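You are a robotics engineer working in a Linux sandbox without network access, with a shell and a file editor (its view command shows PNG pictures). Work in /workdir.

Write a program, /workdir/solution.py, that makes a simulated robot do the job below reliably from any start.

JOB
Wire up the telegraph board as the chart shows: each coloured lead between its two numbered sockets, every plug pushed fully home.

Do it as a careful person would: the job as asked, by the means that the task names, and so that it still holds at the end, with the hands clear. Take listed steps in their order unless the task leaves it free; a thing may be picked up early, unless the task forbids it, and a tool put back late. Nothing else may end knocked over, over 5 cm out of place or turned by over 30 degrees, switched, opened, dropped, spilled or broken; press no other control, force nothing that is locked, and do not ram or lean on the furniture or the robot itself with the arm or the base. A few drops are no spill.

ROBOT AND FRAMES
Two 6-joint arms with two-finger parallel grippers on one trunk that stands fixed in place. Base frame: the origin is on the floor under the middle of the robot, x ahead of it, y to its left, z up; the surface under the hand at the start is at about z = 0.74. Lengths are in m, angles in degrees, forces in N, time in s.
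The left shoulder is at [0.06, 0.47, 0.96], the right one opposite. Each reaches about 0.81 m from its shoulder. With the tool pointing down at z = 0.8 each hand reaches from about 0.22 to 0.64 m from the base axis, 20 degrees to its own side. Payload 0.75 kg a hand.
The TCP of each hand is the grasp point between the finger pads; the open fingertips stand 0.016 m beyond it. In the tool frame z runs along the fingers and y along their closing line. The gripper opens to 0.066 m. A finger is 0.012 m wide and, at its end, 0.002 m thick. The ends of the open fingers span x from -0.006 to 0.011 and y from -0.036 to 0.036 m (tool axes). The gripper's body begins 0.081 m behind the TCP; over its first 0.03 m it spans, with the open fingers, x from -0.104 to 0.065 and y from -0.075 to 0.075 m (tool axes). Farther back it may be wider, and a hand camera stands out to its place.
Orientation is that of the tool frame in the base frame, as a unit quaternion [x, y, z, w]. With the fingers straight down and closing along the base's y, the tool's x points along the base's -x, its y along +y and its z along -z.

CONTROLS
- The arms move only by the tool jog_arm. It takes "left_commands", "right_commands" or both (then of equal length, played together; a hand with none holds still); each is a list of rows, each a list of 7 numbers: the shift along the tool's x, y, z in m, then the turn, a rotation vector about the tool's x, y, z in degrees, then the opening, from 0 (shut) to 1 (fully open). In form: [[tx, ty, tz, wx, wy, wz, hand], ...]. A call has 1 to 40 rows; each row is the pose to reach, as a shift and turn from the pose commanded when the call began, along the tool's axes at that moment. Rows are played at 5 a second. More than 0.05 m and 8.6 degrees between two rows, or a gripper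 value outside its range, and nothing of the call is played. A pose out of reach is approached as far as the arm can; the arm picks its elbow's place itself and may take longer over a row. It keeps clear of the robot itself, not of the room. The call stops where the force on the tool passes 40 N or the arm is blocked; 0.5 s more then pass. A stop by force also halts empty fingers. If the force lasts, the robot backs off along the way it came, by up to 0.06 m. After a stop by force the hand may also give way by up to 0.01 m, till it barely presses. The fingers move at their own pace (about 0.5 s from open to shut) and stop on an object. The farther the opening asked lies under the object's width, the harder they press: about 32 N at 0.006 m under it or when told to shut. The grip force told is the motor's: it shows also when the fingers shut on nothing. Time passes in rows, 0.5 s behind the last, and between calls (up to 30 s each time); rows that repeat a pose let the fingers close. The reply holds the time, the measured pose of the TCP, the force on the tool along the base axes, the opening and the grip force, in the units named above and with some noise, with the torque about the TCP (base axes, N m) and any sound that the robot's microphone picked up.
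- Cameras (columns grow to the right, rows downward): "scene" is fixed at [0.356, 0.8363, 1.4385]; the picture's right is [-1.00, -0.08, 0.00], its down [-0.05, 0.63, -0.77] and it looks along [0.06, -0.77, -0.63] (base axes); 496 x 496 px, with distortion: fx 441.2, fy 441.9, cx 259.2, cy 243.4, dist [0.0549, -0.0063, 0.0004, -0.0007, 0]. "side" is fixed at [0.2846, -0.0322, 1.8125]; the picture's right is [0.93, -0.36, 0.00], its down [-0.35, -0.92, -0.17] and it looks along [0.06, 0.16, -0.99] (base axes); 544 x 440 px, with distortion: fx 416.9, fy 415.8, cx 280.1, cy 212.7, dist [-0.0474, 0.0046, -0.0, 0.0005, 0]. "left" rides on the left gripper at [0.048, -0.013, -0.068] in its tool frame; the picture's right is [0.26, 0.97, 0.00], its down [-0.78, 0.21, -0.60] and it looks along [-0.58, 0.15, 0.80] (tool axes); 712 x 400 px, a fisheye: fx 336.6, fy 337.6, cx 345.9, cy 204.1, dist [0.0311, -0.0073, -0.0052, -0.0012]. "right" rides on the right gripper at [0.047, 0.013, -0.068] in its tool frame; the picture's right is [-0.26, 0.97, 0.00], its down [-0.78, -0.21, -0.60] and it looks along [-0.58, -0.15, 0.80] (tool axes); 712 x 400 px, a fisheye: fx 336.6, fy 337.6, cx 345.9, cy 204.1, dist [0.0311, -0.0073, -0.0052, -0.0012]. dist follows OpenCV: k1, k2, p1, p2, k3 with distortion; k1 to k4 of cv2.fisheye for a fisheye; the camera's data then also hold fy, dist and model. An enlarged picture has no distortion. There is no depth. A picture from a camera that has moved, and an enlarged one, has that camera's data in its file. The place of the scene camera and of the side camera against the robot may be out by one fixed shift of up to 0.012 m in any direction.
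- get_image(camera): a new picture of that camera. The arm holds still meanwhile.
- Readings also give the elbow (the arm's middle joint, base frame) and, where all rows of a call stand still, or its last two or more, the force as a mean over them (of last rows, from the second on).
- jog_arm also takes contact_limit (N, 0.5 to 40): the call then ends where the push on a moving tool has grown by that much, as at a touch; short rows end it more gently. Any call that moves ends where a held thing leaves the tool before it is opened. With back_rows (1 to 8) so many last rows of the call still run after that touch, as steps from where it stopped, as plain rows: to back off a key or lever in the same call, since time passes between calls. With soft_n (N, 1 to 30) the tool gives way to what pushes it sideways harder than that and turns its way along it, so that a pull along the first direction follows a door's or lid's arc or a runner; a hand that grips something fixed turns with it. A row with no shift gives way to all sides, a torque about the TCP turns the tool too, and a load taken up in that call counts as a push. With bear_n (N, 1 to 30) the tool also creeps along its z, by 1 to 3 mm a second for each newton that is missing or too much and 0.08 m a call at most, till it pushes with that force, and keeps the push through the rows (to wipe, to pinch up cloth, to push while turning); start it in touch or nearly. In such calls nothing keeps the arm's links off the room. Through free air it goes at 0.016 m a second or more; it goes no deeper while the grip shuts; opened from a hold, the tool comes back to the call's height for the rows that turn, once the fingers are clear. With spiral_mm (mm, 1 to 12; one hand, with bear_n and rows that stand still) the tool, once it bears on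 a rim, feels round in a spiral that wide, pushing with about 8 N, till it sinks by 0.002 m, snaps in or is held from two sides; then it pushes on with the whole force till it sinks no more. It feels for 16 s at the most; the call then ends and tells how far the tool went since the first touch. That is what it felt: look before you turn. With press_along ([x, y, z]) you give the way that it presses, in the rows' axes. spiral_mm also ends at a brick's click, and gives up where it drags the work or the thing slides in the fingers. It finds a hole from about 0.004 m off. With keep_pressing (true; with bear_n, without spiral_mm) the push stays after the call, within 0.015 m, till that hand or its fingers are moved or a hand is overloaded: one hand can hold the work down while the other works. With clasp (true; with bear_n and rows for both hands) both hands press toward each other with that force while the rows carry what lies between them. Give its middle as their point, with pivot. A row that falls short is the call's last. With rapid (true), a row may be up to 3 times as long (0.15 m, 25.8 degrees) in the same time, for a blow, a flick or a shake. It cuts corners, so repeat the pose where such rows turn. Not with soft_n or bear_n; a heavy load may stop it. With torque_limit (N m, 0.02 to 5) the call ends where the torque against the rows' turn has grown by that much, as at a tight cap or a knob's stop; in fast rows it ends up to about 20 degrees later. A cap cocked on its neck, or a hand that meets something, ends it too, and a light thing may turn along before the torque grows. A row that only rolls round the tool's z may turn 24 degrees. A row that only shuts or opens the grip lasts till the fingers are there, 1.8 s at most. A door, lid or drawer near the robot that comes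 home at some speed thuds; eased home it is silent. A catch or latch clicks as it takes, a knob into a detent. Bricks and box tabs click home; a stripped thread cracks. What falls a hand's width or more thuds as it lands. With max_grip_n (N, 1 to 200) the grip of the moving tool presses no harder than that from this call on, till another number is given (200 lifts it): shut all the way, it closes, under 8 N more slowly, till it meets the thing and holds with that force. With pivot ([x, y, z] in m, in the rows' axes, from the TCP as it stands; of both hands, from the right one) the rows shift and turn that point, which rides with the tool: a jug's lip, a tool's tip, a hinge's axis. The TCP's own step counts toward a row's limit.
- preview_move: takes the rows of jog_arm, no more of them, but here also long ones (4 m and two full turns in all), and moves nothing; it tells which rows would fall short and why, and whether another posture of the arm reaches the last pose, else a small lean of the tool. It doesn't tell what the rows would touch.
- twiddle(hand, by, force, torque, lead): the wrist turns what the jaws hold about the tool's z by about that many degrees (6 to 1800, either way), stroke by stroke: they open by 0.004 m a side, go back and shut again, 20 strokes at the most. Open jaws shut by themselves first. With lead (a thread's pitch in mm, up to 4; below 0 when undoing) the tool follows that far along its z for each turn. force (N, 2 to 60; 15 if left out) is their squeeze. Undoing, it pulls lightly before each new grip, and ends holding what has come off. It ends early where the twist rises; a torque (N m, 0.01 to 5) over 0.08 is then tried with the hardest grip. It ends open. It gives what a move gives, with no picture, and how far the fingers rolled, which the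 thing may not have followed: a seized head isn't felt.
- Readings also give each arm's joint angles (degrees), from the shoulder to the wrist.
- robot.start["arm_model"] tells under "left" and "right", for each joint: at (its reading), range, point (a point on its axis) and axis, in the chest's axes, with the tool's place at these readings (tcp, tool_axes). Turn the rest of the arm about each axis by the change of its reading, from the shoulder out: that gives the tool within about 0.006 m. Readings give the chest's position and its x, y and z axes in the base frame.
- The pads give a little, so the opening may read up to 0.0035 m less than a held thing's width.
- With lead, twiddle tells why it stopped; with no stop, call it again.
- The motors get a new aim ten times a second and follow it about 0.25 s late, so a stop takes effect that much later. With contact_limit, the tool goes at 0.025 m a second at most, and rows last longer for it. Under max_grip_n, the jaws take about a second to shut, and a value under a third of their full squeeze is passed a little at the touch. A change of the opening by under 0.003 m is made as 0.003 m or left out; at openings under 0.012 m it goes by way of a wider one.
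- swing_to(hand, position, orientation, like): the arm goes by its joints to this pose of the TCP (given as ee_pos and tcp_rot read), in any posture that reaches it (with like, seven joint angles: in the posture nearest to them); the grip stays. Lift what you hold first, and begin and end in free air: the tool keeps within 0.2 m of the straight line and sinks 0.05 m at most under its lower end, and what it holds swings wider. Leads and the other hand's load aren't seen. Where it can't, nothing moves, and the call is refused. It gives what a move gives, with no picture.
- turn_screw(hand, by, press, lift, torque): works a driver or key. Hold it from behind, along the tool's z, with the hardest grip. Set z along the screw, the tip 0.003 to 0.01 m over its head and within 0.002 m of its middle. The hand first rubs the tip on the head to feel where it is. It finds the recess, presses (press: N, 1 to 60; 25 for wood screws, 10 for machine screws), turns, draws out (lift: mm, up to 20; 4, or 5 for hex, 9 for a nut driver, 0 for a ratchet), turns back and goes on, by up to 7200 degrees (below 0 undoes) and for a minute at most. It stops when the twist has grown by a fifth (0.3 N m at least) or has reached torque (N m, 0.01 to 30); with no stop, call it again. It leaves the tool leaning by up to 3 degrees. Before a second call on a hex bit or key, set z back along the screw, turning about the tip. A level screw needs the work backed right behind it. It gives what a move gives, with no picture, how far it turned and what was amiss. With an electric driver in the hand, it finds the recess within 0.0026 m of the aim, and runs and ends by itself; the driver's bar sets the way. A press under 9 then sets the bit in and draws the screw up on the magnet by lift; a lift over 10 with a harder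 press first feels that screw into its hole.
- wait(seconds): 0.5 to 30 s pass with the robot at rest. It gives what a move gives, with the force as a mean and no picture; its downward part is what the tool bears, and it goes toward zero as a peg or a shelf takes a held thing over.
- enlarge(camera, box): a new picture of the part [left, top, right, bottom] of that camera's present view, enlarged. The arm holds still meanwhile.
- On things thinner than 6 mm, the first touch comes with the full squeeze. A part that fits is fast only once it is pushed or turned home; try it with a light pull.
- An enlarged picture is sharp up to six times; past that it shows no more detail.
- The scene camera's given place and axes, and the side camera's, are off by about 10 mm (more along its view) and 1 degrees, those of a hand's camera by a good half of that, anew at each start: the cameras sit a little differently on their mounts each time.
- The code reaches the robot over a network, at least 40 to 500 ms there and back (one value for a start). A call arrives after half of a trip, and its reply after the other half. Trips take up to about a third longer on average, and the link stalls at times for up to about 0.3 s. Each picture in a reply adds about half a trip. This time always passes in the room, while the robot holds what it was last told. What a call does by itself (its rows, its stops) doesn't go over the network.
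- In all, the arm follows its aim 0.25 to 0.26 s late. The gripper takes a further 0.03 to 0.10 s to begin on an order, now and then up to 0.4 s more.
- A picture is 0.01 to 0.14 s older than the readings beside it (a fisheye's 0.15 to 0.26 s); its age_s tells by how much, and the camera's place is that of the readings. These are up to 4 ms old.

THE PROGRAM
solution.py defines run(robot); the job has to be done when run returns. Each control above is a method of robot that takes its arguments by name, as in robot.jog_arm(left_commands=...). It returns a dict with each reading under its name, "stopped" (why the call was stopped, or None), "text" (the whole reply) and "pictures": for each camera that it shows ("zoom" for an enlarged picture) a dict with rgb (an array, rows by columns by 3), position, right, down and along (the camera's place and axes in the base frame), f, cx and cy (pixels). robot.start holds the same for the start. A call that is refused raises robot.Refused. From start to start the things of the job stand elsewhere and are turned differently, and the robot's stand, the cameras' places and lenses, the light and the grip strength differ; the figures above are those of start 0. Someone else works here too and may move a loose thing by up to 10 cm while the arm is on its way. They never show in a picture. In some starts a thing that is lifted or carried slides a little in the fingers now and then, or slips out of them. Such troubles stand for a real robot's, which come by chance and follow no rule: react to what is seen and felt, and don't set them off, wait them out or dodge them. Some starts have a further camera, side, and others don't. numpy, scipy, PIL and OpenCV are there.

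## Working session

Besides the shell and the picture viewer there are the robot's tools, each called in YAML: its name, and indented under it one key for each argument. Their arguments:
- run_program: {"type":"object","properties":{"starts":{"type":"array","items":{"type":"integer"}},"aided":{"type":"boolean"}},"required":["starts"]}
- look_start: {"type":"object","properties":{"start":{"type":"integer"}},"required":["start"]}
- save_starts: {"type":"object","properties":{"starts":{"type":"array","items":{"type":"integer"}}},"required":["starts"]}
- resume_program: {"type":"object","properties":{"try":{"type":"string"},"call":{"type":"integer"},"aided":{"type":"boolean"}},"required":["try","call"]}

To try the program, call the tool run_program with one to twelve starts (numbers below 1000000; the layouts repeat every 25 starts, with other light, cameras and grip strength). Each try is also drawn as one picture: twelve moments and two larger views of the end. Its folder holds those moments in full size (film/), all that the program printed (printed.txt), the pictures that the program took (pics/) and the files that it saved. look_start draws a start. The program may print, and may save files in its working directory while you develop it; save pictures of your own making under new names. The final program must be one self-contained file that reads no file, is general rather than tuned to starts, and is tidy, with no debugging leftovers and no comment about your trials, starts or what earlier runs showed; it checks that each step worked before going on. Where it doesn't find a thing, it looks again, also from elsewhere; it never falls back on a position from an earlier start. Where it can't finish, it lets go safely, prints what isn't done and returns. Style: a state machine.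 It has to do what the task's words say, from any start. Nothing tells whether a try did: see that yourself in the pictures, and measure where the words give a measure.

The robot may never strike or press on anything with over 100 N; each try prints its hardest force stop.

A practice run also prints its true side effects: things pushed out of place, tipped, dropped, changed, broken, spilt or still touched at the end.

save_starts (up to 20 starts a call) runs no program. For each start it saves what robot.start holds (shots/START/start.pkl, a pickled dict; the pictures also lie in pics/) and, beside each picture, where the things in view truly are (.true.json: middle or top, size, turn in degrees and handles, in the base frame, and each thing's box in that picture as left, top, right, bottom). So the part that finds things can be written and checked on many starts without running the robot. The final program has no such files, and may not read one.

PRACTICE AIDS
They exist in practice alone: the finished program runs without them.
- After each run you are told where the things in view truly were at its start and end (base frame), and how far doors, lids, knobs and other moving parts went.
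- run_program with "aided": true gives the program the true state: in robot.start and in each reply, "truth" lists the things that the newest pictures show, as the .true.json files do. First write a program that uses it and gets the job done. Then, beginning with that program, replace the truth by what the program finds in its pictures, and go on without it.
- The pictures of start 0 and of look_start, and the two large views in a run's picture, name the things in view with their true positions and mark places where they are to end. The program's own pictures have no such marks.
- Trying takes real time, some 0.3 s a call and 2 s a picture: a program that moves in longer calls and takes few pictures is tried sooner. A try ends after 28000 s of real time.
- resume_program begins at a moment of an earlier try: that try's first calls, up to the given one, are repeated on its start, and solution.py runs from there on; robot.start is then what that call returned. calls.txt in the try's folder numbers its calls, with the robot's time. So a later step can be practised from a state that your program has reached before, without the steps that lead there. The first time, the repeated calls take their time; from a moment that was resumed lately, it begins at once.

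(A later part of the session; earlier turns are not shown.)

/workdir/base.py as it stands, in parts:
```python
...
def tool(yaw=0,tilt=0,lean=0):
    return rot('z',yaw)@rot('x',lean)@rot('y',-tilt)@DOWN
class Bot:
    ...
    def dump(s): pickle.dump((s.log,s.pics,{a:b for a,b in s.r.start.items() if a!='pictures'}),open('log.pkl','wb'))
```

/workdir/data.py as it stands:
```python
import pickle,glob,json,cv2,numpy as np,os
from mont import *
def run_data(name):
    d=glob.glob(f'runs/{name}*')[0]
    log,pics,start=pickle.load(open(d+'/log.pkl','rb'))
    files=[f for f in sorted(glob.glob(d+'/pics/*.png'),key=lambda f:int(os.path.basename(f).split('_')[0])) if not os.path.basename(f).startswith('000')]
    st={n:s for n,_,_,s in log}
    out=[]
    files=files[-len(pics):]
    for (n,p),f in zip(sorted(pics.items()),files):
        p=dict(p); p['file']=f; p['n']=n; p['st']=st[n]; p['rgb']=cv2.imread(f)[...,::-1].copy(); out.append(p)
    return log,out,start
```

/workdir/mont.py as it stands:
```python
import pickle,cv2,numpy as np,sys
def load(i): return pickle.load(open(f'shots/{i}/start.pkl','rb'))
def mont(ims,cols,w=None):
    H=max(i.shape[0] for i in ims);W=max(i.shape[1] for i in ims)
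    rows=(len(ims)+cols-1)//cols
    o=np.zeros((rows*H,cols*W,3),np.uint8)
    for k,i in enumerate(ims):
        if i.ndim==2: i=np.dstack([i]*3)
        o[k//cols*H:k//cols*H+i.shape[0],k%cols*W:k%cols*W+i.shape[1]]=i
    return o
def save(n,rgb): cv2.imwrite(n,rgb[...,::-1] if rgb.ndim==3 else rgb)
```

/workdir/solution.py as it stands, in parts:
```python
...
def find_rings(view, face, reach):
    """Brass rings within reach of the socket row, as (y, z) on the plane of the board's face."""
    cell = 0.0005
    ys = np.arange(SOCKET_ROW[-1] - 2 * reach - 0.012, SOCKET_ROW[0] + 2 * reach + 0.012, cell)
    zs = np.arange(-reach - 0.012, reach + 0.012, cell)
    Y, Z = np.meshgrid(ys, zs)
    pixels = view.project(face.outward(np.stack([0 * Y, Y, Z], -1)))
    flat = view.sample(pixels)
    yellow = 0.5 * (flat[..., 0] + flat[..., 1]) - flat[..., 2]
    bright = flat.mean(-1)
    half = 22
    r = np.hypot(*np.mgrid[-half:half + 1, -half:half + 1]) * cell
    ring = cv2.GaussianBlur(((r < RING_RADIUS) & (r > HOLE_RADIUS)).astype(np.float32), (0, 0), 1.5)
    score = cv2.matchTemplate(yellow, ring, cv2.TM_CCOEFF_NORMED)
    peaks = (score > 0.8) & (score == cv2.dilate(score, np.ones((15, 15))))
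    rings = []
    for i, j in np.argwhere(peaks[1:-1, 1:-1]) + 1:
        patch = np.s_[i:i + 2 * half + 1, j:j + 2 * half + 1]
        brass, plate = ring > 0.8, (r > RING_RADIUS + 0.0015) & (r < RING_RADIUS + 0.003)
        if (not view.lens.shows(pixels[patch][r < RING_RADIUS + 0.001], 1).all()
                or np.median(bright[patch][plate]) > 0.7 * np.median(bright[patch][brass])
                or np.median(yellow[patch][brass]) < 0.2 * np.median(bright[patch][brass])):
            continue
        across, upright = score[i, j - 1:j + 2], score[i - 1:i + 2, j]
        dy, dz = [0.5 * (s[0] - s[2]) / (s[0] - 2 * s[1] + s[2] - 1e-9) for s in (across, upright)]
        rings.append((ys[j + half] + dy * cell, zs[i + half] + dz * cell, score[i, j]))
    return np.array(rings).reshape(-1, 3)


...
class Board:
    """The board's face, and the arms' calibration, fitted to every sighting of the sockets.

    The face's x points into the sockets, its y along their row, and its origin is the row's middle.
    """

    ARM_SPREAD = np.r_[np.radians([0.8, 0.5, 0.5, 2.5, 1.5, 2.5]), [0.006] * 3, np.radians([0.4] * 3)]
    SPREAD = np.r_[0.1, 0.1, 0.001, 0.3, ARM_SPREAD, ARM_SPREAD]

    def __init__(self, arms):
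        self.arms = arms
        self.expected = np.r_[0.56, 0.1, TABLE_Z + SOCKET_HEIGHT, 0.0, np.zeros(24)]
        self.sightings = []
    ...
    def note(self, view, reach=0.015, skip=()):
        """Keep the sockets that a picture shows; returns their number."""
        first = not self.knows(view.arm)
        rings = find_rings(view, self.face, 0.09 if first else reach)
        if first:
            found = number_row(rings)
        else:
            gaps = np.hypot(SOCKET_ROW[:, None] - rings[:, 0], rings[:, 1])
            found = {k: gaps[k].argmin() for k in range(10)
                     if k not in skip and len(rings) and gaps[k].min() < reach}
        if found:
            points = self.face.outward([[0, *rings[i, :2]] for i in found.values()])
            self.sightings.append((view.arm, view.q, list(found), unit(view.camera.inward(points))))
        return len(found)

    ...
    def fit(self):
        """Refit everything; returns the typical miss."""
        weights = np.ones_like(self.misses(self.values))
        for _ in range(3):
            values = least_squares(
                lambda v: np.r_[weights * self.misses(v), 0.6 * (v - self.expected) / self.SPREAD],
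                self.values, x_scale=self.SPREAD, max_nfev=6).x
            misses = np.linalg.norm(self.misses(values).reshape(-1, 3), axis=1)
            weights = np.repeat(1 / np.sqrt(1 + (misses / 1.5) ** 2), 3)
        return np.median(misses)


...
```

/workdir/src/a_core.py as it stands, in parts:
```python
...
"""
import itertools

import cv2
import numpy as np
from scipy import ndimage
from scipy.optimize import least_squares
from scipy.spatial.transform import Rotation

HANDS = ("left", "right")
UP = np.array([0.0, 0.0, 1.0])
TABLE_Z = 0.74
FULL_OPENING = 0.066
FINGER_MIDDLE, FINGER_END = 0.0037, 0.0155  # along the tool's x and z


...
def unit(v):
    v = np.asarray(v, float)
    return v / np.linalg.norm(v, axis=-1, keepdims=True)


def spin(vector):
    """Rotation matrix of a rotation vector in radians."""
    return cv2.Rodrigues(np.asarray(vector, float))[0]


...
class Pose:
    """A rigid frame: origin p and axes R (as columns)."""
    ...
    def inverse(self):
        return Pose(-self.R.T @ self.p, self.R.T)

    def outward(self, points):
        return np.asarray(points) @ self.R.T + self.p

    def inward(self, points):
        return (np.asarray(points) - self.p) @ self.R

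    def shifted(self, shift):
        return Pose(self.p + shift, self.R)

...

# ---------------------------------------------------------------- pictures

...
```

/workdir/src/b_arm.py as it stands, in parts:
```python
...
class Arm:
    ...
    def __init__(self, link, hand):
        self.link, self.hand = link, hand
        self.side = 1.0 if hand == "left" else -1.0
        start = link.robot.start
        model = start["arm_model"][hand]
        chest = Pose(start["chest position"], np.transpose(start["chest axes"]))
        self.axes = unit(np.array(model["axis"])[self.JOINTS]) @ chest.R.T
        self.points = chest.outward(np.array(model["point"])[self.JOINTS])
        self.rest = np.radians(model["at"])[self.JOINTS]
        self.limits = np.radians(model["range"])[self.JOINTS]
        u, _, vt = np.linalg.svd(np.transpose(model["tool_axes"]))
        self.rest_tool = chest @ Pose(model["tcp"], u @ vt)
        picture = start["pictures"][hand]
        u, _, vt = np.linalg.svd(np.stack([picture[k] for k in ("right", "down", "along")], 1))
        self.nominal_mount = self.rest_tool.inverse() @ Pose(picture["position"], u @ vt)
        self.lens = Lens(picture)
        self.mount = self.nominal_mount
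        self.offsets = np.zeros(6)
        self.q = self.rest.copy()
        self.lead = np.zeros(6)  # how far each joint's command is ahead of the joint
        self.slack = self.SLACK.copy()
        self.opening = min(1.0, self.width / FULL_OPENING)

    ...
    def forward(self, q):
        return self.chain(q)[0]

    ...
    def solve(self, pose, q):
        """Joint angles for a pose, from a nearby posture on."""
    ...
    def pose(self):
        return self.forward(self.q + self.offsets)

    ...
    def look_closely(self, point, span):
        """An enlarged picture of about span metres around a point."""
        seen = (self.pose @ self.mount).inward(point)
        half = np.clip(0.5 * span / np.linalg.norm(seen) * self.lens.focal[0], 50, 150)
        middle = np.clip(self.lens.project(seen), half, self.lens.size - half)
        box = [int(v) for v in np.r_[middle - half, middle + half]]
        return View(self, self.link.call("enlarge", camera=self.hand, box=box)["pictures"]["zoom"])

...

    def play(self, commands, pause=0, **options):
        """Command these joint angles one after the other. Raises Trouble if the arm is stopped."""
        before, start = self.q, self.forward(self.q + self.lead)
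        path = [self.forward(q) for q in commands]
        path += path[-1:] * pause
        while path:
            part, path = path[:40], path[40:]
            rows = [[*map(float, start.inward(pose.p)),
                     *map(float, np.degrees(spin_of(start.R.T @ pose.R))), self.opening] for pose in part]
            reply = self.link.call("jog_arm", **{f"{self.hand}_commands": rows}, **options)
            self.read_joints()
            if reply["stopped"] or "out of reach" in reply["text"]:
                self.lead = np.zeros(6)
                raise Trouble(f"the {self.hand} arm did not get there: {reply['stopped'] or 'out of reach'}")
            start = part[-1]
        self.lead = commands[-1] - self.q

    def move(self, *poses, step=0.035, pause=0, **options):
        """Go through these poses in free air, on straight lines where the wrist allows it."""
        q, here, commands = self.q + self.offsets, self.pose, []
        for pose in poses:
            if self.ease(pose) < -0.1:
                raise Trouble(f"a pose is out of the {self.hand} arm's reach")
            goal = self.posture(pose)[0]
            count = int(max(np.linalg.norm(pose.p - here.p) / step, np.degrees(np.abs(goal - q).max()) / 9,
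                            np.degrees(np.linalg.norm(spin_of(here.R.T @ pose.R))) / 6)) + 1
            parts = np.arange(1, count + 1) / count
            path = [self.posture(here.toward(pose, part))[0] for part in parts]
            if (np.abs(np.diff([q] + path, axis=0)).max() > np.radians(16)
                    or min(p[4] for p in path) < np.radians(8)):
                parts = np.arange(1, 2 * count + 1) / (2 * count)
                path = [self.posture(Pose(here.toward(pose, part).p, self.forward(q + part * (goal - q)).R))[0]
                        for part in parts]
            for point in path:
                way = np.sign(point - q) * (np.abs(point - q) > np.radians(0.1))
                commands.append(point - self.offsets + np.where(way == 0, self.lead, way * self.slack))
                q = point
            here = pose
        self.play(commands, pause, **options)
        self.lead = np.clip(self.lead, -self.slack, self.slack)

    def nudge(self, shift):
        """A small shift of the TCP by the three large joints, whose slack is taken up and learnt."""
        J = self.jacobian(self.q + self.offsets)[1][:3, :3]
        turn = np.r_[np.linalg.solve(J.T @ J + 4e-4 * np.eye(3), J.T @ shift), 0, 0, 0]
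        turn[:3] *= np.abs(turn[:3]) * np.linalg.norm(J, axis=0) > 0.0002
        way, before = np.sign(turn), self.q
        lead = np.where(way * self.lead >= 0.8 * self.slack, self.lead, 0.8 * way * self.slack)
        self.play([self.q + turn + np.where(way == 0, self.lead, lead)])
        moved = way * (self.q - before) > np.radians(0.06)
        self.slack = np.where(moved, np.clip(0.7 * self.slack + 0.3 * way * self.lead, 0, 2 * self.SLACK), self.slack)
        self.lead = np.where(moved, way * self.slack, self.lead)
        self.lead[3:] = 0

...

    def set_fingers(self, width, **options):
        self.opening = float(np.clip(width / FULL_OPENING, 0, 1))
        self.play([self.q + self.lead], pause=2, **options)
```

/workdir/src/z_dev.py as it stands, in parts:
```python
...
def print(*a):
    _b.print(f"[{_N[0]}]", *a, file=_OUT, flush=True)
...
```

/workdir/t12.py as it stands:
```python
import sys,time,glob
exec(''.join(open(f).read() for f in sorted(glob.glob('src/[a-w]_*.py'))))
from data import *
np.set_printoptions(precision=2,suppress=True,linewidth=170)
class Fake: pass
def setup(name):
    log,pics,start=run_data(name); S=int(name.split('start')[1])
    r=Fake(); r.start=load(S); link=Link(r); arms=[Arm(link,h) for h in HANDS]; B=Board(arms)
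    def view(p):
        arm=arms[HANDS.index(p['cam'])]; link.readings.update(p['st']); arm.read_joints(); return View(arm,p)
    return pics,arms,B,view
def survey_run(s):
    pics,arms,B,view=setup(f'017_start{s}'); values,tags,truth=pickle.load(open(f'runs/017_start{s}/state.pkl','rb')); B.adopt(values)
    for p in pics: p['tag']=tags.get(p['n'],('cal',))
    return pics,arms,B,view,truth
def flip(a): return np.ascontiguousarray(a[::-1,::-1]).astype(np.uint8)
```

View /workdir/v/s.png

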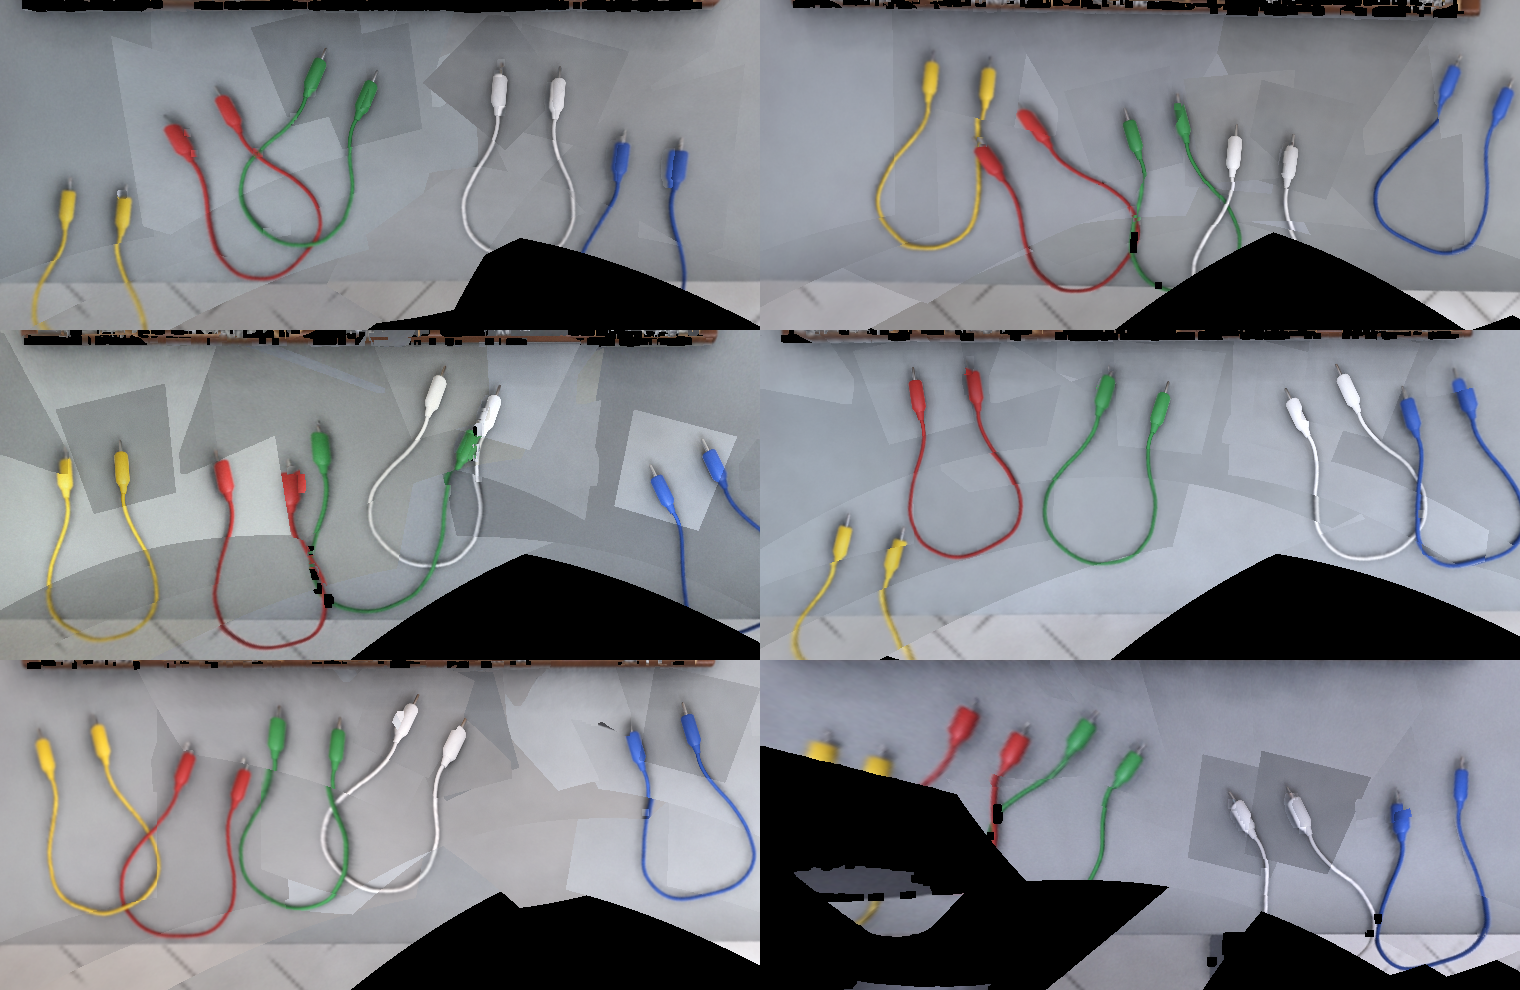

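```bash
cd /workdir && mkdir -p old && cp -r src old/src1 && python3 - <<'E'
import re
s=open('src/a_core.py').read()
s=s.replace('''import itertools

import cv2
import numpy as np
from scipy import ndimage
from scipy.optimize import least_squares
''','''import itertools
from collections import Counter, namedtuple

import cv2
import numpy as np
from scipy import ndimage
from scipy.optimize import least_squares
from scipy.spatial import ConvexHull
''')
s=s.replace('''FULL_OPENING = 0.066
FINGER_MIDDLE, FINGER_END = 0.0037, 0.0155  # along the tool's x and z
''','')
s=s.replace('''def spin(vector):''','''def capped(v, length):
    return v * min(1.0, length / (np.linalg.norm(v) + 1e-12))


def ramp(value, low, high):
    """0 up to low, 1 from high on."""
    return np.clip((value - low) / (high - low), 0, 1)


def spin(vector):''')
i=s.index('# ---------------------------------------------------------------- pictures')
s=s[:i]+'''# ---------------------------------------------------------------- the gripper's shape

# A finger in the tool's axes, with y counted outward from the face of its pad.
FULL_OPENING = 0.066
FINGER_MIDDLE, FINGER_END = 0.0037, 0.0158
FINGERTIP = np.array([(x, y, FINGER_END) for x in (-0.0016, 0.009) for y in (0, 0.002)])
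FINGER_ROOT = np.array([(-0.0239, 0.0057, -0.0542), (-0.0239, 0.027, -0.0542),
                        (0.0207, 0.0057, -0.0434), (0.0207, 0.0248, -0.0434)])
KNUCKLE = np.array([(0.0172 + 0.0099 * np.cos(a), y, -0.0494 + 0.0099 * np.sin(a))
                    for a in np.radians(range(0, 360, 30)) for y in (0.0054, 0.0268)])
CARRIAGE = np.array(list(itertools.product((-0.0239, 0.0114), (0.0057, 0.04), (-0.051, -0.074))))
FINGER_PARTS = (np.vstack([FINGERTIP, FINGER_ROOT]), KNUCKLE, CARRIAGE)
FINGER_EDGES = np.vstack([np.linspace(a, b, count + 2)[1:-1] for a, b, count in (
    ((-0.01386, 0.003, -0.0242), (-0.0016, 0, FINGER_END), 12),
    ((-0.0016, 0, FINGER_END), (0.00905, 0, FINGER_END), 6),
    ((0.00822, 0.0019, FINGER_END), (0.01482, 0.0134, -0.0142), 12))])
FINGER_HULL = np.vstack([*np.linspace(FINGERTIP, FINGER_ROOT, 7), KNUCKLE[::3], CARRIAGE])
BODY_HULL = np.array([*itertools.product((-0.104, -0.08, -0.06), (-0.025, 0.025), (-0.081, -0.12)),
                      *itertools.product((-0.035, 0, 0.035), (-0.075, 0.075), (-0.081, -0.11)),
                      *itertools.product((0.04, 0.07), (-0.035, 0.035), (-0.055, -0.1))])


def both_fingers(points, width):
    moved = points + [0, width / 2, 0]
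    return np.vstack([moved, moved * [1, -1, 1]])


# ---------------------------------------------------------------- pictures

class Lens:
    """Projection of a fisheye picture or of an enlarged, undistorted one."""

    def __init__(self, data):
        self.k = np.array(data["dist"]) if data.get("model") == "fisheye" else None
        self.focal = np.array([data["f"], data.get("fy", data["f"])])
        self.centre = np.array([data["cx"], data["cy"]]) - (0 if self.k is None else 0.5)
        self.size = np.array(data["rgb"].shape[1::-1])

    def project(self, points):
        if self.k is None:
            scale = 1 / np.maximum(points[..., 2], 1e-4)
        else:
            r = np.hypot(points[..., 0], points[..., 1]) + 1e-12
            angle = np.minimum(np.arctan2(r, points[..., 2]), 1.35)
            scale = angle * np.polyval([*self.k[::-1], 1], angle * angle) / r
        return points[..., :2] * scale[..., None] * self.focal + self.centre

    def shows(self, pixels, margin=2):
        inside = np.all((pixels >= margin) & (pixels <= self.size - 1 - margin), axis=-1)
        if self.k is not None:
            inside &= np.linalg.norm((pixels - self.centre) / self.focal, axis=-1) < 1.06
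        return inside


def camera_pose(data):
    u, _, vt = np.linalg.svd(np.stack([data["right"], data["down"], data["along"]], 1))
    return Pose(data["position"], u @ vt)


class View:
    """A hand camera's picture, with the arm's state when it was taken."""

    def __init__(self, arm, data):
        self.arm, self.lens, self.rgb = arm, Lens(data), data["rgb"].astype(np.float32)
        self.q, self.width = arm.q, arm.width
        self.aim = arm.forward(arm.q).R @ arm.nominal_mount.R
        self.aim = self.aim.T @ camera_pose(data).R if self.lens.k is None else np.eye(3)
        self.update()

    def update(self):
        """Take over the arm's present calibration."""
        self.tool = self.arm.forward(self.q + self.arm.offsets)
        self.camera = self.tool @ self.arm.mount @ Pose(np.zeros(3), self.aim)

    def project(self, points):
        return self.lens.project(self.camera.inward(points))

    def sample(self, pixels):
        """Colours at a two-dimensional array of pixels."""
        pixels = pixels.astype(np.float32)
        return cv2.remap(self.rgb, pixels[..., 0], pixels[..., 1], cv2.INTER_LINEAR,
                         borderMode=cv2.BORDER_REPLICATE)

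    def behind(self, corners, points, margin):
        """Whether a convex body covers these points, to within an angle in radians."""
        planes = ConvexHull(np.vstack([self.camera.p, corners]) - self.camera.p).equations
        normals = planes[np.abs(planes[:, 3]) < 1e-9, :3]
        return (unit(points - self.camera.p) @ normals.T < margin).all(-1)

    def shows(self, points, margin=0.01):
        """Whether these points are in the picture and not behind a finger."""
        seen = self.lens.shows(self.project(points), 4)
        y = self.tool.inward(points)[..., 1]
        for side in (-1, 1):
            across_pad = (side * self.arm.mount.p[1] > self.width / 2) | (side * y > self.width / 2 + 0.0015)
            for part in FINGER_PARTS:
                corners = self.tool.outward((part + [0, self.width / 2, 0]) * [1, side, 1])
                seen &= ~(across_pad & self.behind(corners, points, margin))
        return seen
'''
open('src/a_core.py','w').write(s)
E
cat > t16.py <<'E'
from data import *
from scipy.spatial.transform import Rotation
np.set_printoptions(precision=4,suppress=True,linewidth=170)
log,pics,start=run_data('017_start0')
for p in pics[11:16]:
    st=p['st']; h=p['cam']; R=Rotation.from_quat(st[h+'_tcp_rot']).as_matrix()
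    print(p['n'],p['box'],{k:v for k,v in p.items() if k in('f','cx','cy','fy','model','age_s')},R.T@p['along'],R.T@p['right'],R.T@(np.array(p['position'])-st[h+'_ee_pos']),p['position'],st[h+'_ee_pos'],p['along'])
E
python3 t16.py
```

```text
26 None {'f': 336.6, 'cx': 345.9, 'cy': 204.1, 'fy': 337.6, 'model': 'fisheye', 'age_s': 0.229} [-0.5763 -0.1515  0.8031] [-0.256   0.9666 -0.0014] [ 0.047   0.0133 -0.0669] [ 0.3637 -0.2346  1.0057] [0.3913, -0.2474, 0.9286] [ 0.343  -0.1459 -0.9279]
29 None {'f': 336.6, 'cx': 345.9, 'cy': 204.1, 'fy': 337.6, 'model': 'fisheye', 'age_s': 0.234} [-0.5774 -0.1511  0.8023] [-0.2561  0.9666 -0.0023] [ 0.0472  0.0132 -0.0671] [ 0.3991 -0.079   0.9114] [0.4317, -0.05, 0.8407] [ 0.3913  0.3617 -0.8462]
30 [248, 90, 405, 247] {'f': 1443.5, 'cx': 446.8, 'cy': 521.3, 'age_s': 0.237} [-0.5774 -0.1511  0.8023] [-0.2561  0.9666 -0.0023] [ 0.0472  0.0132 -0.0671] [ 0.3991 -0.079   0.9114] [0.4317, -0.05, 0.8407] [ 0.3913  0.3617 -0.8462]
32 [235, 15, 411, 192] {'f': 1168.3, 'cx': 450.6, 'cy': 753.6, 'age_s': 0.233} [-0.5766 -0.1518  0.8029] [-0.2554  0.9668 -0.0004] [ 0.0474  0.0137 -0.0668] [ 0.3893 -0.0123  0.8205] [0.4608, -0.0327, 0.7835] [ 0.8663 -0.2331 -0.4419]
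36 None {'f': 336.6, 'cx': 345.9, 'cy': 204.1, 'fy': 337.6, 'model': 'fisheye', 'age_s': 0.215} [-0.5767 -0.1518  0.8027] [-0.2568  0.9665 -0.0018] [ 0.0475  0.0133 -0.0668] [ 0.3866 -0.0602  0.9167] [0.4281, -0.0729, 0.8459] [ 0.5051 -0.1445 -0.8509]
```

```bash
cd /workdir && python3 - <<'E'
s=open('src/a_core.py').read()
s=s.replace('''        self.q, self.width = arm.q, arm.width
        self.aim = arm.forward(arm.q).R @ arm.nominal_mount.R
        self.aim = self.aim.T @ camera_pose(data).R if self.lens.k is None else np.eye(3)
        self.update()
''','''        self.q = arm.solve(camera_pose(data) @ arm.nominal_mount.inverse(), arm.q)
        self.width = arm.width
        self.update()
''').replace("self.camera = self.tool @ self.arm.mount @ Pose(np.zeros(3), self.aim)","self.camera = self.tool @ self.arm.mount")
open('src/a_core.py','w').write(s)

s=open('src/b_arm.py').read()
s=s.replace('''        u, _, vt = np.linalg.svd(np.stack([picture[k] for k in ("right", "down", "along")], 1))
        self.nominal_mount = self.rest_tool.inverse() @ Pose(picture["position"], u @ vt)
        self.lens = Lens(picture)
''','''        self.nominal_mount = self.rest_tool.inverse() @ camera_pose(picture)
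        self.lens = Lens(picture)
        self.grey = np.full(3, 140.0)  # the table's colour as this arm's camera shows it
''')
s=s.replace('''        self.slack = self.SLACK.copy()
''','')
s=s.replace("self.slack","self.SLACK")
i=s.index("    def nudge(self, shift):"); j=s.index("    def set_fingers(")
s=s[:i]+'''    def shift(self, way):
        """Shift the commanded pose without turning it; returns what the robot heard meanwhile."""
        command = self.forward(self.q + self.lead)
        way = self.forward(self.q).R @ self.pose.R.T @ way
        return self.play([self.solve(command.shifted(way), self.q + self.lead)]).get("heard") or ""

    def creep(self, point, goal, way, step):
        """One step along a way, steering a point that rides with the tool onto the line to a goal."""
        miss = goal - self.pose.outward(point)
        return self.shift(step * way + 0.6 * capped(miss - way * (way @ miss), 0.003))

    def relax(self):
        """Stop pressing on whatever the hand touches."""
        self.play([self.q + np.clip(self.lead, -self.SLACK, self.SLACK)])

    def set_fingers(self, width):
        self.opening = width / FULL_OPENING
        self.play([self.q + self.lead], pause=2)
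'''
s=s.replace("def play(self, commands, pause=0, **options):","def play(self, commands, pause=0):").replace(': rows}, **options)',': rows})')
s=s.replace("        self.lead = commands[-1] - self.q\n","        self.lead = commands[-1] - self.q\n        return reply\n")
s=s.replace("def move(self, *poses, step=0.035, pause=0, **options):","def move(self, *poses, step=0.035, pause=0):").replace("self.play(commands, pause, **options)","self.play(commands, pause)")
s=s.replace("50, 150)","50, 190)")
open('src/b_arm.py','w').write(s)
E
cat > src/c_board.py <<'E'


# ---------------------------------------------------------------- board and calibration

SOCKET_ROW = np.array([(2 - k // 2) * 0.135 + (0.5 - k % 2) * 0.052 for k in range(10)])
SOCKET_HEIGHT = 0.037
RING_RADIUS, HOLE_RADIUS = 0.0079, 0.003


def brassiness(view, pixels):
    rgb = view.sample(pixels) / view.arm.grey
    return 0.5 * (rgb[..., 0] + rgb[..., 1]) - rgb[..., 2], rgb.mean(-1)


def find_rings(view, face, reach):
    """Brass rings within reach of the socket row, as (y, z) on the plane of the board's face."""
    cell, half = 0.0005, 22
    ys = np.arange(SOCKET_ROW[-1] - 2 * reach - 0.012, SOCKET_ROW[0] + 2 * reach + 0.012, cell)
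    zs = np.arange(-reach - 0.012, reach + 0.012, cell)
    Y, Z = np.meshgrid(ys, zs)
    pixels = view.project(face.outward(np.stack([0 * Y, Y, Z], -1)))
    yellow, bright = (channel.astype(np.float32) for channel in brassiness(view, pixels))
    r = np.hypot(*np.mgrid[-half:half + 1, -half:half + 1]) * cell
    ring = cv2.GaussianBlur(((r < RING_RADIUS) & (r > HOLE_RADIUS)).astype(np.float32), (0, 0), 1.5)
    brass, plate = ring > 0.8, (r > RING_RADIUS + 0.0015) & (r < RING_RADIUS + 0.003)
    score = cv2.matchTemplate(yellow, ring, cv2.TM_CCOEFF_NORMED)
    peaks = (score > 0.78) & (score == cv2.dilate(score, np.ones((15, 15))))
    rings = []
    for i, j in np.argwhere(peaks[1:-1, 1:-1]) + 1:
        patch = np.s_[i:i + 2 * half + 1, j:j + 2 * half + 1]
        brightness = np.median(bright[patch][brass])
        if (view.lens.shows(pixels[patch][r < RING_RADIUS + 0.001], 1).all()
                and np.median(bright[patch][plate]) < 0.7 * brightness
                and np.median(yellow[patch][brass]) > 0.2 * brightness):
            dy, dz = peak_offset(*score[i, j - 1:j + 2]), peak_offset(*score[i - 1:i + 2, j])
            rings.append((ys[j + half] + dy * cell, zs[i + half] + dz * cell))
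    return np.array(rings).reshape(-1, 2)


def number_row(rings, doubt):
    """Number a row of rings that may be seen up to doubt away from its place: {socket: ring}."""
    best = {}
    for trio in itertools.combinations(np.argsort(-rings[:, 0]), 3):
        y, z = rings[list(trio)].T
        if y[0] - y[2] < 0.17:
            continue
        in_line = np.abs(rings[:, 1] - z[0] - (rings[:, 0] - y[0]) * (z[2] - z[0]) / (y[2] - y[0])) < 0.004
        if not in_line[trio[1]] or in_line.sum() <= len(best):
            continue
        for sockets in itertools.product(*(np.flatnonzero(np.abs(SOCKET_ROW - v) < doubt) for v in y)):
            s = SOCKET_ROW[list(sockets)]
            if not (s[0] > s[1] > s[2] and 0.65 < (y[0] - y[2]) / (s[0] - s[2]) < 1.5):
                continue
            scale, shift, slant = np.linalg.lstsq(np.stack([s, np.ones(3), -s * y], 1), y, rcond=None)[0]
            gaps = np.abs(((scale * SOCKET_ROW + shift) / (1 + slant * SOCKET_ROW))[:, None] - rings[:, 0])
            gaps[:, ~in_line] = 1
            found = {k: gaps[k].argmin() for k in range(10) if gaps[k].min() < 0.003}
            if abs(slant) < 0.9 and len(found) > len(best):
                best = found
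    return best


class Board:
    """The board's face, and the arms' calibration, fitted to every sighting of the sockets.

    The face's x points into the sockets, its y along their row, and its origin is the row's middle.
    """

    ARM_SPREAD = np.r_[np.radians([0.8, 0.5, 0.5, 2.5, 1.5, 2.5]), [0.006] * 3, np.radians([0.4] * 3)]
    SPREAD = np.r_[0.1, 0.1, 0.001, 0.3, ARM_SPREAD, ARM_SPREAD]

    def __init__(self, arms):
        self.arms = arms
        self.expected = np.r_[0.55, 0.1, TABLE_Z + SOCKET_HEIGHT, 0.0, np.zeros(24)]
        self.sightings = []
        self.finger_maps = {}
        self.adopt(self.expected)

    def adopt(self, values):
        self.values = values
        self.face = Pose(values[:3], spin(UP * values[3]))
        self.heading = np.degrees(values[3])
        self.table = values[2] - SOCKET_HEIGHT
        for arm, own in zip(self.arms, values[4:].reshape(2, 12)):
            arm.offsets = own[:6]
            arm.mount = Pose(arm.nominal_mount.p + own[6:9], spin(own[9:]) @ arm.nominal_mount.R)

    def socket(self, index):
        """A socket's frame, which is that of a plug seated in it."""
        return Pose(self.face.outward([0, SOCKET_ROW[index], 0]), self.face.R)

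    def clearance(self, tool, width):
        """How far a hand keeps off the board, with its base plate and the things on top of it."""
        points = self.face.inward(tool.outward(np.vstack([both_fingers(FINGER_HULL, width), BODY_HULL])))
        steps = np.array([(-0.008, -0.028), (0.0, 0.031), (0.012, 0.103)])
        return np.maximum(steps[:, 0] - points[:, :1], points[:, 2:] - steps[:, 1]).min()

    def note_sockets(self, view):
        """Keep the sockets that a picture shows; returns their number."""
        if any(arm is view.arm for arm, *_ in self.sightings):
            rings = find_rings(view, self.face, 0.02)
            gaps = np.hypot(SOCKET_ROW[:, None] - rings[:, 0], rings[:, 1])
            found = {k: gaps[k].argmin() for k in range(10) if gaps[k].min(initial=1) < 0.02}
        else:
            rings = find_rings(view, self.face, 0.09)
            found = number_row(rings, 0.065 if self.sightings else 0.2)
            if len(found) < 5 or not (self.sightings or min(found) < 2 and max(found) > 7):
                return 0
        if found:
            points = self.face.outward([[0, *rings[i]] for i in found.values()])
            self.sightings.append((view.arm, view.q, list(found), unit(view.camera.inward(points))))
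        return len(found)

    def note_fingers(self, views):
        """Keep each pixel's distance from the open fingers, which are what stays dark in all views."""
        still = np.percentile([view.rgb.mean(-1) for view in views], 75, axis=0).astype(np.float32)
        large = cv2.resize(still, None, fx=4, fy=4, interpolation=cv2.INTER_CUBIC)
        dark = (large < 0.62 * np.median(still[20:150, 250:450])).astype(np.uint8)
        distance = cv2.distanceTransform(1 - dark, cv2.DIST_L2, 5) - cv2.distanceTransform(dark, cv2.DIST_L2, 5)
        self.finger_maps[views[0].arm] = cv2.GaussianBlur(distance / 4, (0, 0), 1).astype(float)

    def misses(self, values):
        """How far sockets and fingers were seen from where they should be, in about a third of a pixel."""
        self.adopt(values)
        sockets = self.face.outward(SOCKET_ROW[:, None] * [0, 1, 0])
        parts = [1000 * (unit((arm.forward(q + arm.offsets) @ arm.mount).inward(sockets[numbers])) - rays)
                 for arm, q, numbers, rays in self.sightings]
        for arm, distance in self.finger_maps.items():
            pixels = arm.lens.project(arm.mount.inward(both_fingers(FINGER_EDGES, FULL_OPENING)))
            gaps = ndimage.map_coordinates(distance, 4 * pixels[:, ::-1].T + 1.5, order=1, mode="nearest")
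            parts.append(0.7 * gaps[:, None] * [1, 0, 0])
        return np.concatenate(parts).ravel()

    def fit(self):
        """Refit everything; returns the typical miss."""
        weights = np.ones_like(self.misses(self.values))
        for _ in range(3):
            values = least_squares(
                lambda v: np.r_[weights * self.misses(v), 0.6 * (v - self.expected) / self.SPREAD],
                self.values, x_scale=self.SPREAD, max_nfev=6).x
            misses = np.linalg.norm(self.misses(values).reshape(-1, 3), axis=1)
            weights = np.repeat(1 / np.sqrt(1 + (misses / 1.5) ** 2), 3)
        return np.median(misses)


def fit_ring(view, socket, cover):
    """The socket as a close picture shows it, with part of its ring behind the body cover."""
    angles = np.linspace(0, 2 * np.pi, 72, endpoint=False)
    spokes = np.stack([0 * angles, np.cos(angles), np.sin(angles)], 1)
    for reach in (0.004, 0.002, 0.001):
        radii = RING_RADIUS + np.arange(-reach - 0.0005, reach + 0.00055, 0.0001)
        points = socket.outward(radii[:, None] * spokes[:, None])
        yellow, _ = brassiness(view, view.project(points))
        seen = view.shows(points, 0.008) & ~view.behind(cover, points, 0.012)
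        drop = (yellow[:, :-6] - yellow[:, 6:]) * (seen[:, :-6] & seen[:, 6:] & (yellow[:, 6:] < 0.6 * yellow[:, :-6]))
        rows = np.flatnonzero(drop.max(1) > max(0.12, 0.5 * drop.max()))
        if len(rows) < 14:
            return None
        near = np.abs(np.arange(drop.shape[1]) - drop.argmax(1)[:, None]) <= 5
        share = np.maximum(drop - 0.3 * drop.max(1, keepdims=True), 0)[rows] * near[rows]
        edge = socket.outward((share @ radii[3:-3] / share.sum(1))[:, None] * spokes[rows]) - view.camera.p

        def gaps(shift):
            centre = socket.outward(shift) - view.camera.p
            on_face = edge * (centre @ socket.R[:, 0] / (edge @ socket.R[:, 0]))[:, None]
            return (np.linalg.norm(on_face - centre, axis=1) - RING_RADIUS) / 0.0002

        shift = least_squares(lambda v: np.r_[gaps(v), v[0] / 0.00002], np.zeros(3),
                              x_scale=0.001, loss="soft_l1", f_scale=0.5).x
        socket = socket.shifted(socket.R @ shift)
    return socket if (np.abs(gaps(np.zeros(3))) < 1.5).sum() >= 14 else None
E
python3 - <<'E'
s=open('/workdir/src/a_core.py').read()
s=s.replace('''def spin(vector):''','''def peak_offset(before, peak, after):
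    """Where the top of the parabola through three neighbouring values lies."""
    return np.clip(0.5 * (before - after) / (before - 2 * peak + after - 1e-9), -0.5, 0.5)


def spin(vector):''')
open('/workdir/src/a_core.py','w').write(s)
E
cat > t17.py <<'E'
from t12 import *
def table_grey(view):
    x,y=np.meshgrid(np.linspace(0.32,0.5,30),np.linspace(-0.2,0.4,60)); P=np.stack([x,y,0*x+TABLE_Z],-1)
    return np.median(view.sample(view.project(P))[view.shows(P,0.08)],0)
def recal(s,verbose=False):
    pics,arms,B,view=setup(f'017_start{s}')
    try: values,tags,truth=pickle.load(open(f'runs/017_start{s}/state.pkl','rb'))
    except: tags={};truth=None
    for p in pics: p['tag']=tags.get(p['n'],('cal',))
    for arm in arms:
        vs=[]
        for p in pics:
            if p['tag'][0]=='cal' and p['cam']==arm.hand:
                v=view(p)
                if not vs: arm.grey=table_grey(v)
                vs.append(v); t=time.time(); n=B.note_sockets(v); t1=time.time()-t
                m=B.fit() if B.sightings else 0
                if verbose: print(n,f'{m:.2f} {t1:.1f}s {time.time()-t:.1f}s',end=' | ')
        if not vs or not B.sightings: continue
        before=arm.mount.p.copy()
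        B.note_fingers(vs); m=B.fit()
        print('\n',s,arm.hand,arm.grey,'miss',round(m,2),'mount',1000*arm.mount.p,'moved',1000*(arm.mount.p-before),'face',1000*B.face.p,B.heading.round(2),np.degrees(arm.offsets))
    return B
if __name__=='__main__':
    out={}
    for s in (0,2,3,5,6,7,8,9):
        B=recal(s,True); out[s]=(B.values,[a.grey for a in B.arms])
    pickle.dump(out,open('v/cal.pkl','wb'))
E
python3 t17.py
```

```text
10 0.10 0.3s 0.4s | 7 0.13 0.0s 0.2s | 4 0.14 0.0s 0.2s | 2 0.17 0.0s 0.2s | 4 0.22 0.0s 0.3s | 5 0.30 0.0s 0.4s | 3 0.29 0.0s 0.5s | 7 0.33 0.0s 0.5s | 5 0.36 0.0s 0.6s | 
 0 left [151.66 158.16 165.41] miss 0.31 mount [ 53.26 -12.89 -69.2 ] moved [-0.66 -0.46 -0.45] face [540.03  98.61 779.7 ] -0.19 [-0.01 -0.3  -0.17  0.36  0.24  1.93]
10 0.28 0.2s 1.5s | 4 0.28 0.0s 1.3s | 4 0.28 0.0s 1.2s | 3 0.28 0.0s 1.2s | 2 0.31 0.0s 1.1s | 2 0.34 0.0s 1.4s | 1 0.34 0.0s 1.5s | 7 0.35 0.0s 2.1s | 4 0.35 0.0s 1.8s | 
 0 right [141.86 144.16 149.11] miss 0.3 mount [ 52.81  17.17 -73.67] moved [ 0.2  -0.17  0.32] face [540.37  99.57 778.69] -0.11 [ 0.05  0.   -0.37 -0.33  0.55 -1.37]
10 0.04 0.3s 0.4s | 8 0.12 0.0s 0.2s | 4 0.12 0.0s 0.2s | 2 0.23 0.0s 0.3s | 3 0.26 0.0s 0.4s | 6 0.26 0.0s 0.4s | 3 0.27 0.0s 0.5s | 8 0.44 0.0s 0.6s | 5 0.53 0.0s 0.6s | 
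 2 left [154.31 160.44 170.67] miss 0.27 mount [ 41.31 -11.98 -63.16] moved [-0.22 -0.88  0.  ] face [534.08  95.35 774.9 ] -0.43 [-0.01  0.21 -0.07  1.29  0.78 -2.84]
10 0.22 0.2s 1.3s | 5 0.22 0.0s 1.1s | 4 0.22 0.0s 1.3s | 3 0.26 0.0s 1.5s | 2 0.27 0.0s 1.3s | 4 0.33 0.0s 1.7s | 0 0.33 0.0s 1.4s | 8 0.32 0.0s 1.8s | 4 0.33 0.0s 1.6s | 
 2 right [168.31 174.4  186.97] miss 0.28 mount [ 41.4    6.74 -58.26] moved [ 0.14  0.32 -0.47] face [539.24 101.87 775.51] 0.33 [-0.55 -0.07  0.09  1.97 -0.37 -1.4 ]
0 0.00 0.3s 0.3s | 0 0.00 0.2s 0.2s | 0 0.00 0.2s 0.2s | 0 0.00 0.2s 0.2s | 0 0.00 0.2s 0.2s | 0 0.00 0.2s 0.2s | 0 0.00 0.2s 0.2s | 0 0.00 0.2s 0.2s | 0 0.00 0.2s 0.2s | 10 0.13 0.2s 0.3s | 4 0.07 0.0s 0.2s | 4 0.16 0.1s 0.3s | 3 0.16 0.0s 0.4s | 2 0.17 0.0s 0.4s | 2 0.43 0.0s 0.5s | 1 0.38 0.0s 0.6s | 7 0.35 0.0s 0.7s | 4 0.39 0.0s 0.7s | 
 3 right [140.55 142.94 147.41] miss 0.22 mount [ 47.47  12.94 -62.97] moved [ 0.38  0.03 -0.03] face [524.15 105.84 776.21] 0.4 [-0.02 -0.03 -0.1   1.72  3.83 -0.15]
10 0.17 0.2s 0.3s | 7 0.16 0.0s 0.2s | 4 0.16 0.0s 0.3s | 2 0.24 0.0s 0.3s | 4 0.38 0.0s 0.4s | 5 0.37 0.0s 0.4s | 4 0.47 0.0s 0.5s | 7 0.93 0.0s 0.7s | 6 0.80 0.0s 0.7s | 
 5 left [170.75 167.45 169.88] miss 0.41 mount [ 49.4  -13.82 -61.95] moved [-0.29 -0.9   0.53] face [537.25  95.83 773.37] -0.3 [-0.01  0.54 -0.38  1.19  0.18  1.39]
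10 0.36 0.2s 1.3s | 5 0.33 0.0s 1.2s | 4 0.39 0.0s 1.3s | 3 0.42 0.0s 1.2s | 2 0.43 0.0s 1.6s | 3 0.45 0.0s 1.8s | 1 0.45 0.0s 2.0s | 7 0.46 0.0s 1.9s | 4 0.46 0.0s 1.9s | 
 5 right [146.75 148.27 154.02] miss 0.31 mount [ 47.48  12.01 -72.4 ] moved [-0.08  0.42 -0.44] face [540.77 100.49 773.56] 0.18 [-0.37  0.41 -0.23  1.02 -0.22  0.59]
10 0.18 0.2s 0.4s | 10 0.19 0.0s 0.2s | 
 6 right [144.41 148.44 149.37] miss 0.24 mount [ 49.18  13.84 -70.96] moved [-3.52  0.05  4.94] face [541.58 146.62 776.72] 0.15 [-0.03  0.12  0.47 -2.73  0.38 -1.06]
0 0.00 0.2s 0.2s | 0 0.00 0.2s 0.2s | 10 0.14 0.3s 0.4s | 7 0.13 0.0s 0.2s | 4 0.16 0.0s 0.3s | 3 0.24 0.0s 0.3s | 3 0.31 0.0s 0.5s | 5 0.33 0.0s 0.6s | 5 0.37 0.0s 0.5s | 6 0.49 0.0s 0.6s | 6 0.46 0.0s 0.7s | 
 8 left [132.26 136.16 135.4 ] miss 0.28 mount [ 57.22  -7.78 -79.16] moved [-0.29 -0.2  -0.14] face [537.37 103.64 774.46] 0.46 [-0.   -0.01  0.42 -0.96  0.68  3.06]
10 0.24 0.2s 1.3s | 4 0.24 0.0s 1.1s | 4 0.28 0.0s 1.2s | 3 0.32 0.0s 1.2s | 2 0.32 0.0s 1.4s | 2 0.31 0.0s 1.5s | 1 0.31 0.0s 1.6s | 7 0.32 0.0s 1.7s | 3 0.34 0.0s 1.8s | 
 8 right [127.65 134.55 141.51] miss 0.26 mount [ 45.12  12.82 -61.77] moved [-0.75  0.7  -0.89] face [534.78 100.49 774.3 ] 0.02 [-1.43 -0.22  0.4   3.8   1.04 -0.06]
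9 0.13 0.3s 0.4s | 4 0.13 0.0s 0.2s | 7 0.14 0.0s 0.2s | 3 0.19 0.0s 0.3s | 3 0.31 0.0s 0.4s | 5 0.34 0.0s 0.5s | 6 0.34 0.0s 0.5s | 3 0.38 0.0s 0.6s | 8 0.50 0.0s 0.6s | 6 0.58 0.0s 0.6s | 
 9 left [106.15 110.51 126.7 ] miss 0.39 mount [ 38.09 -11.35 -64.5 ] moved [ 0.7  -0.43  0.92] face [547.09 113.8  772.7 ] 1.36 [ 0.01  0.54 -0.08 -4.14 -0.06 -0.01]
10 0.34 0.2s 1.0s | 5 0.31 0.0s 1.0s | 5 0.29 0.0s 1.1s | 3 0.31 0.0s 1.4s | 2 0.31 0.0s 1.3s | 5 0.36 0.0s 1.4s | 0 0.36 0.0s 1.4s | 8 0.42 0.0s 1.5s | 4 0.45 0.0s 1.7s | 
 9 right [135.11 137.57 151.1 ] miss 0.31 mount [ 47.93  17.53 -76.09] moved [ 0.2  -1.07 -0.52] face [541.76 106.16 773.49] 0.55 [ 0.82  0.31 -0.01 -0.11 -2.71  0.04]
```

```bash
cd /workdir && cat > t18.py <<'E'
from t17 import *
ims=[]
for s,hand in ((3,'left'),(7,'right'),(6,'right')):
    pics,arms,B,view=setup(f'017_start{s}')
    p=[p for p in pics if p['cam']==hand][0]; v=view(p); v.arm.grey=table_grey(v)
    r=find_rings(v,B.face,0.09); r=r[np.argsort(-r[:,0])]; print(s,1000*r.T,number_row(r,0.2)); ims.append(flip(p['rgb']))
print(1000*SOCKET_ROW)
save('v/s.png',mont(ims,2))
E
python3 t18.py
```

```text
3 [[ 209.39  146.91   52.59   -3.42  -88.16 -138.59 -215.15 -260.78]
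 [ -56.83  -49.59  -38.57  -32.07  -22.16  -16.27   -7.29   -1.9 ]] {0: np.int64(0), 1: np.int64(1), 2: np.int64(2), 3: np.int64(3), 4: np.int64(4), 5: np.int64(5), 6: np.int64(6), 7: np.int64(7)}
7 [] {}
6 [[ 368.24  315.91  231.47  178.3    93.04   39.28  -46.94 -101.27 -188.48 -243.41]
 [   8.59    5.42    0.54   -2.57   -7.36  -10.48  -15.28  -18.4   -23.17  -26.28]] {0: np.int64(0), 1: np.int64(1), 2: np.int64(2), 3: np.int64(3), 4: np.int64(4), 5: np.int64(5), 6: np.int64(6), 7: np.int64(7), 8: np.int64(8), 9: np.int64(9)}
[ 296.  244.  161.  109.   26.  -26. -109. -161. -244. -296.]
```

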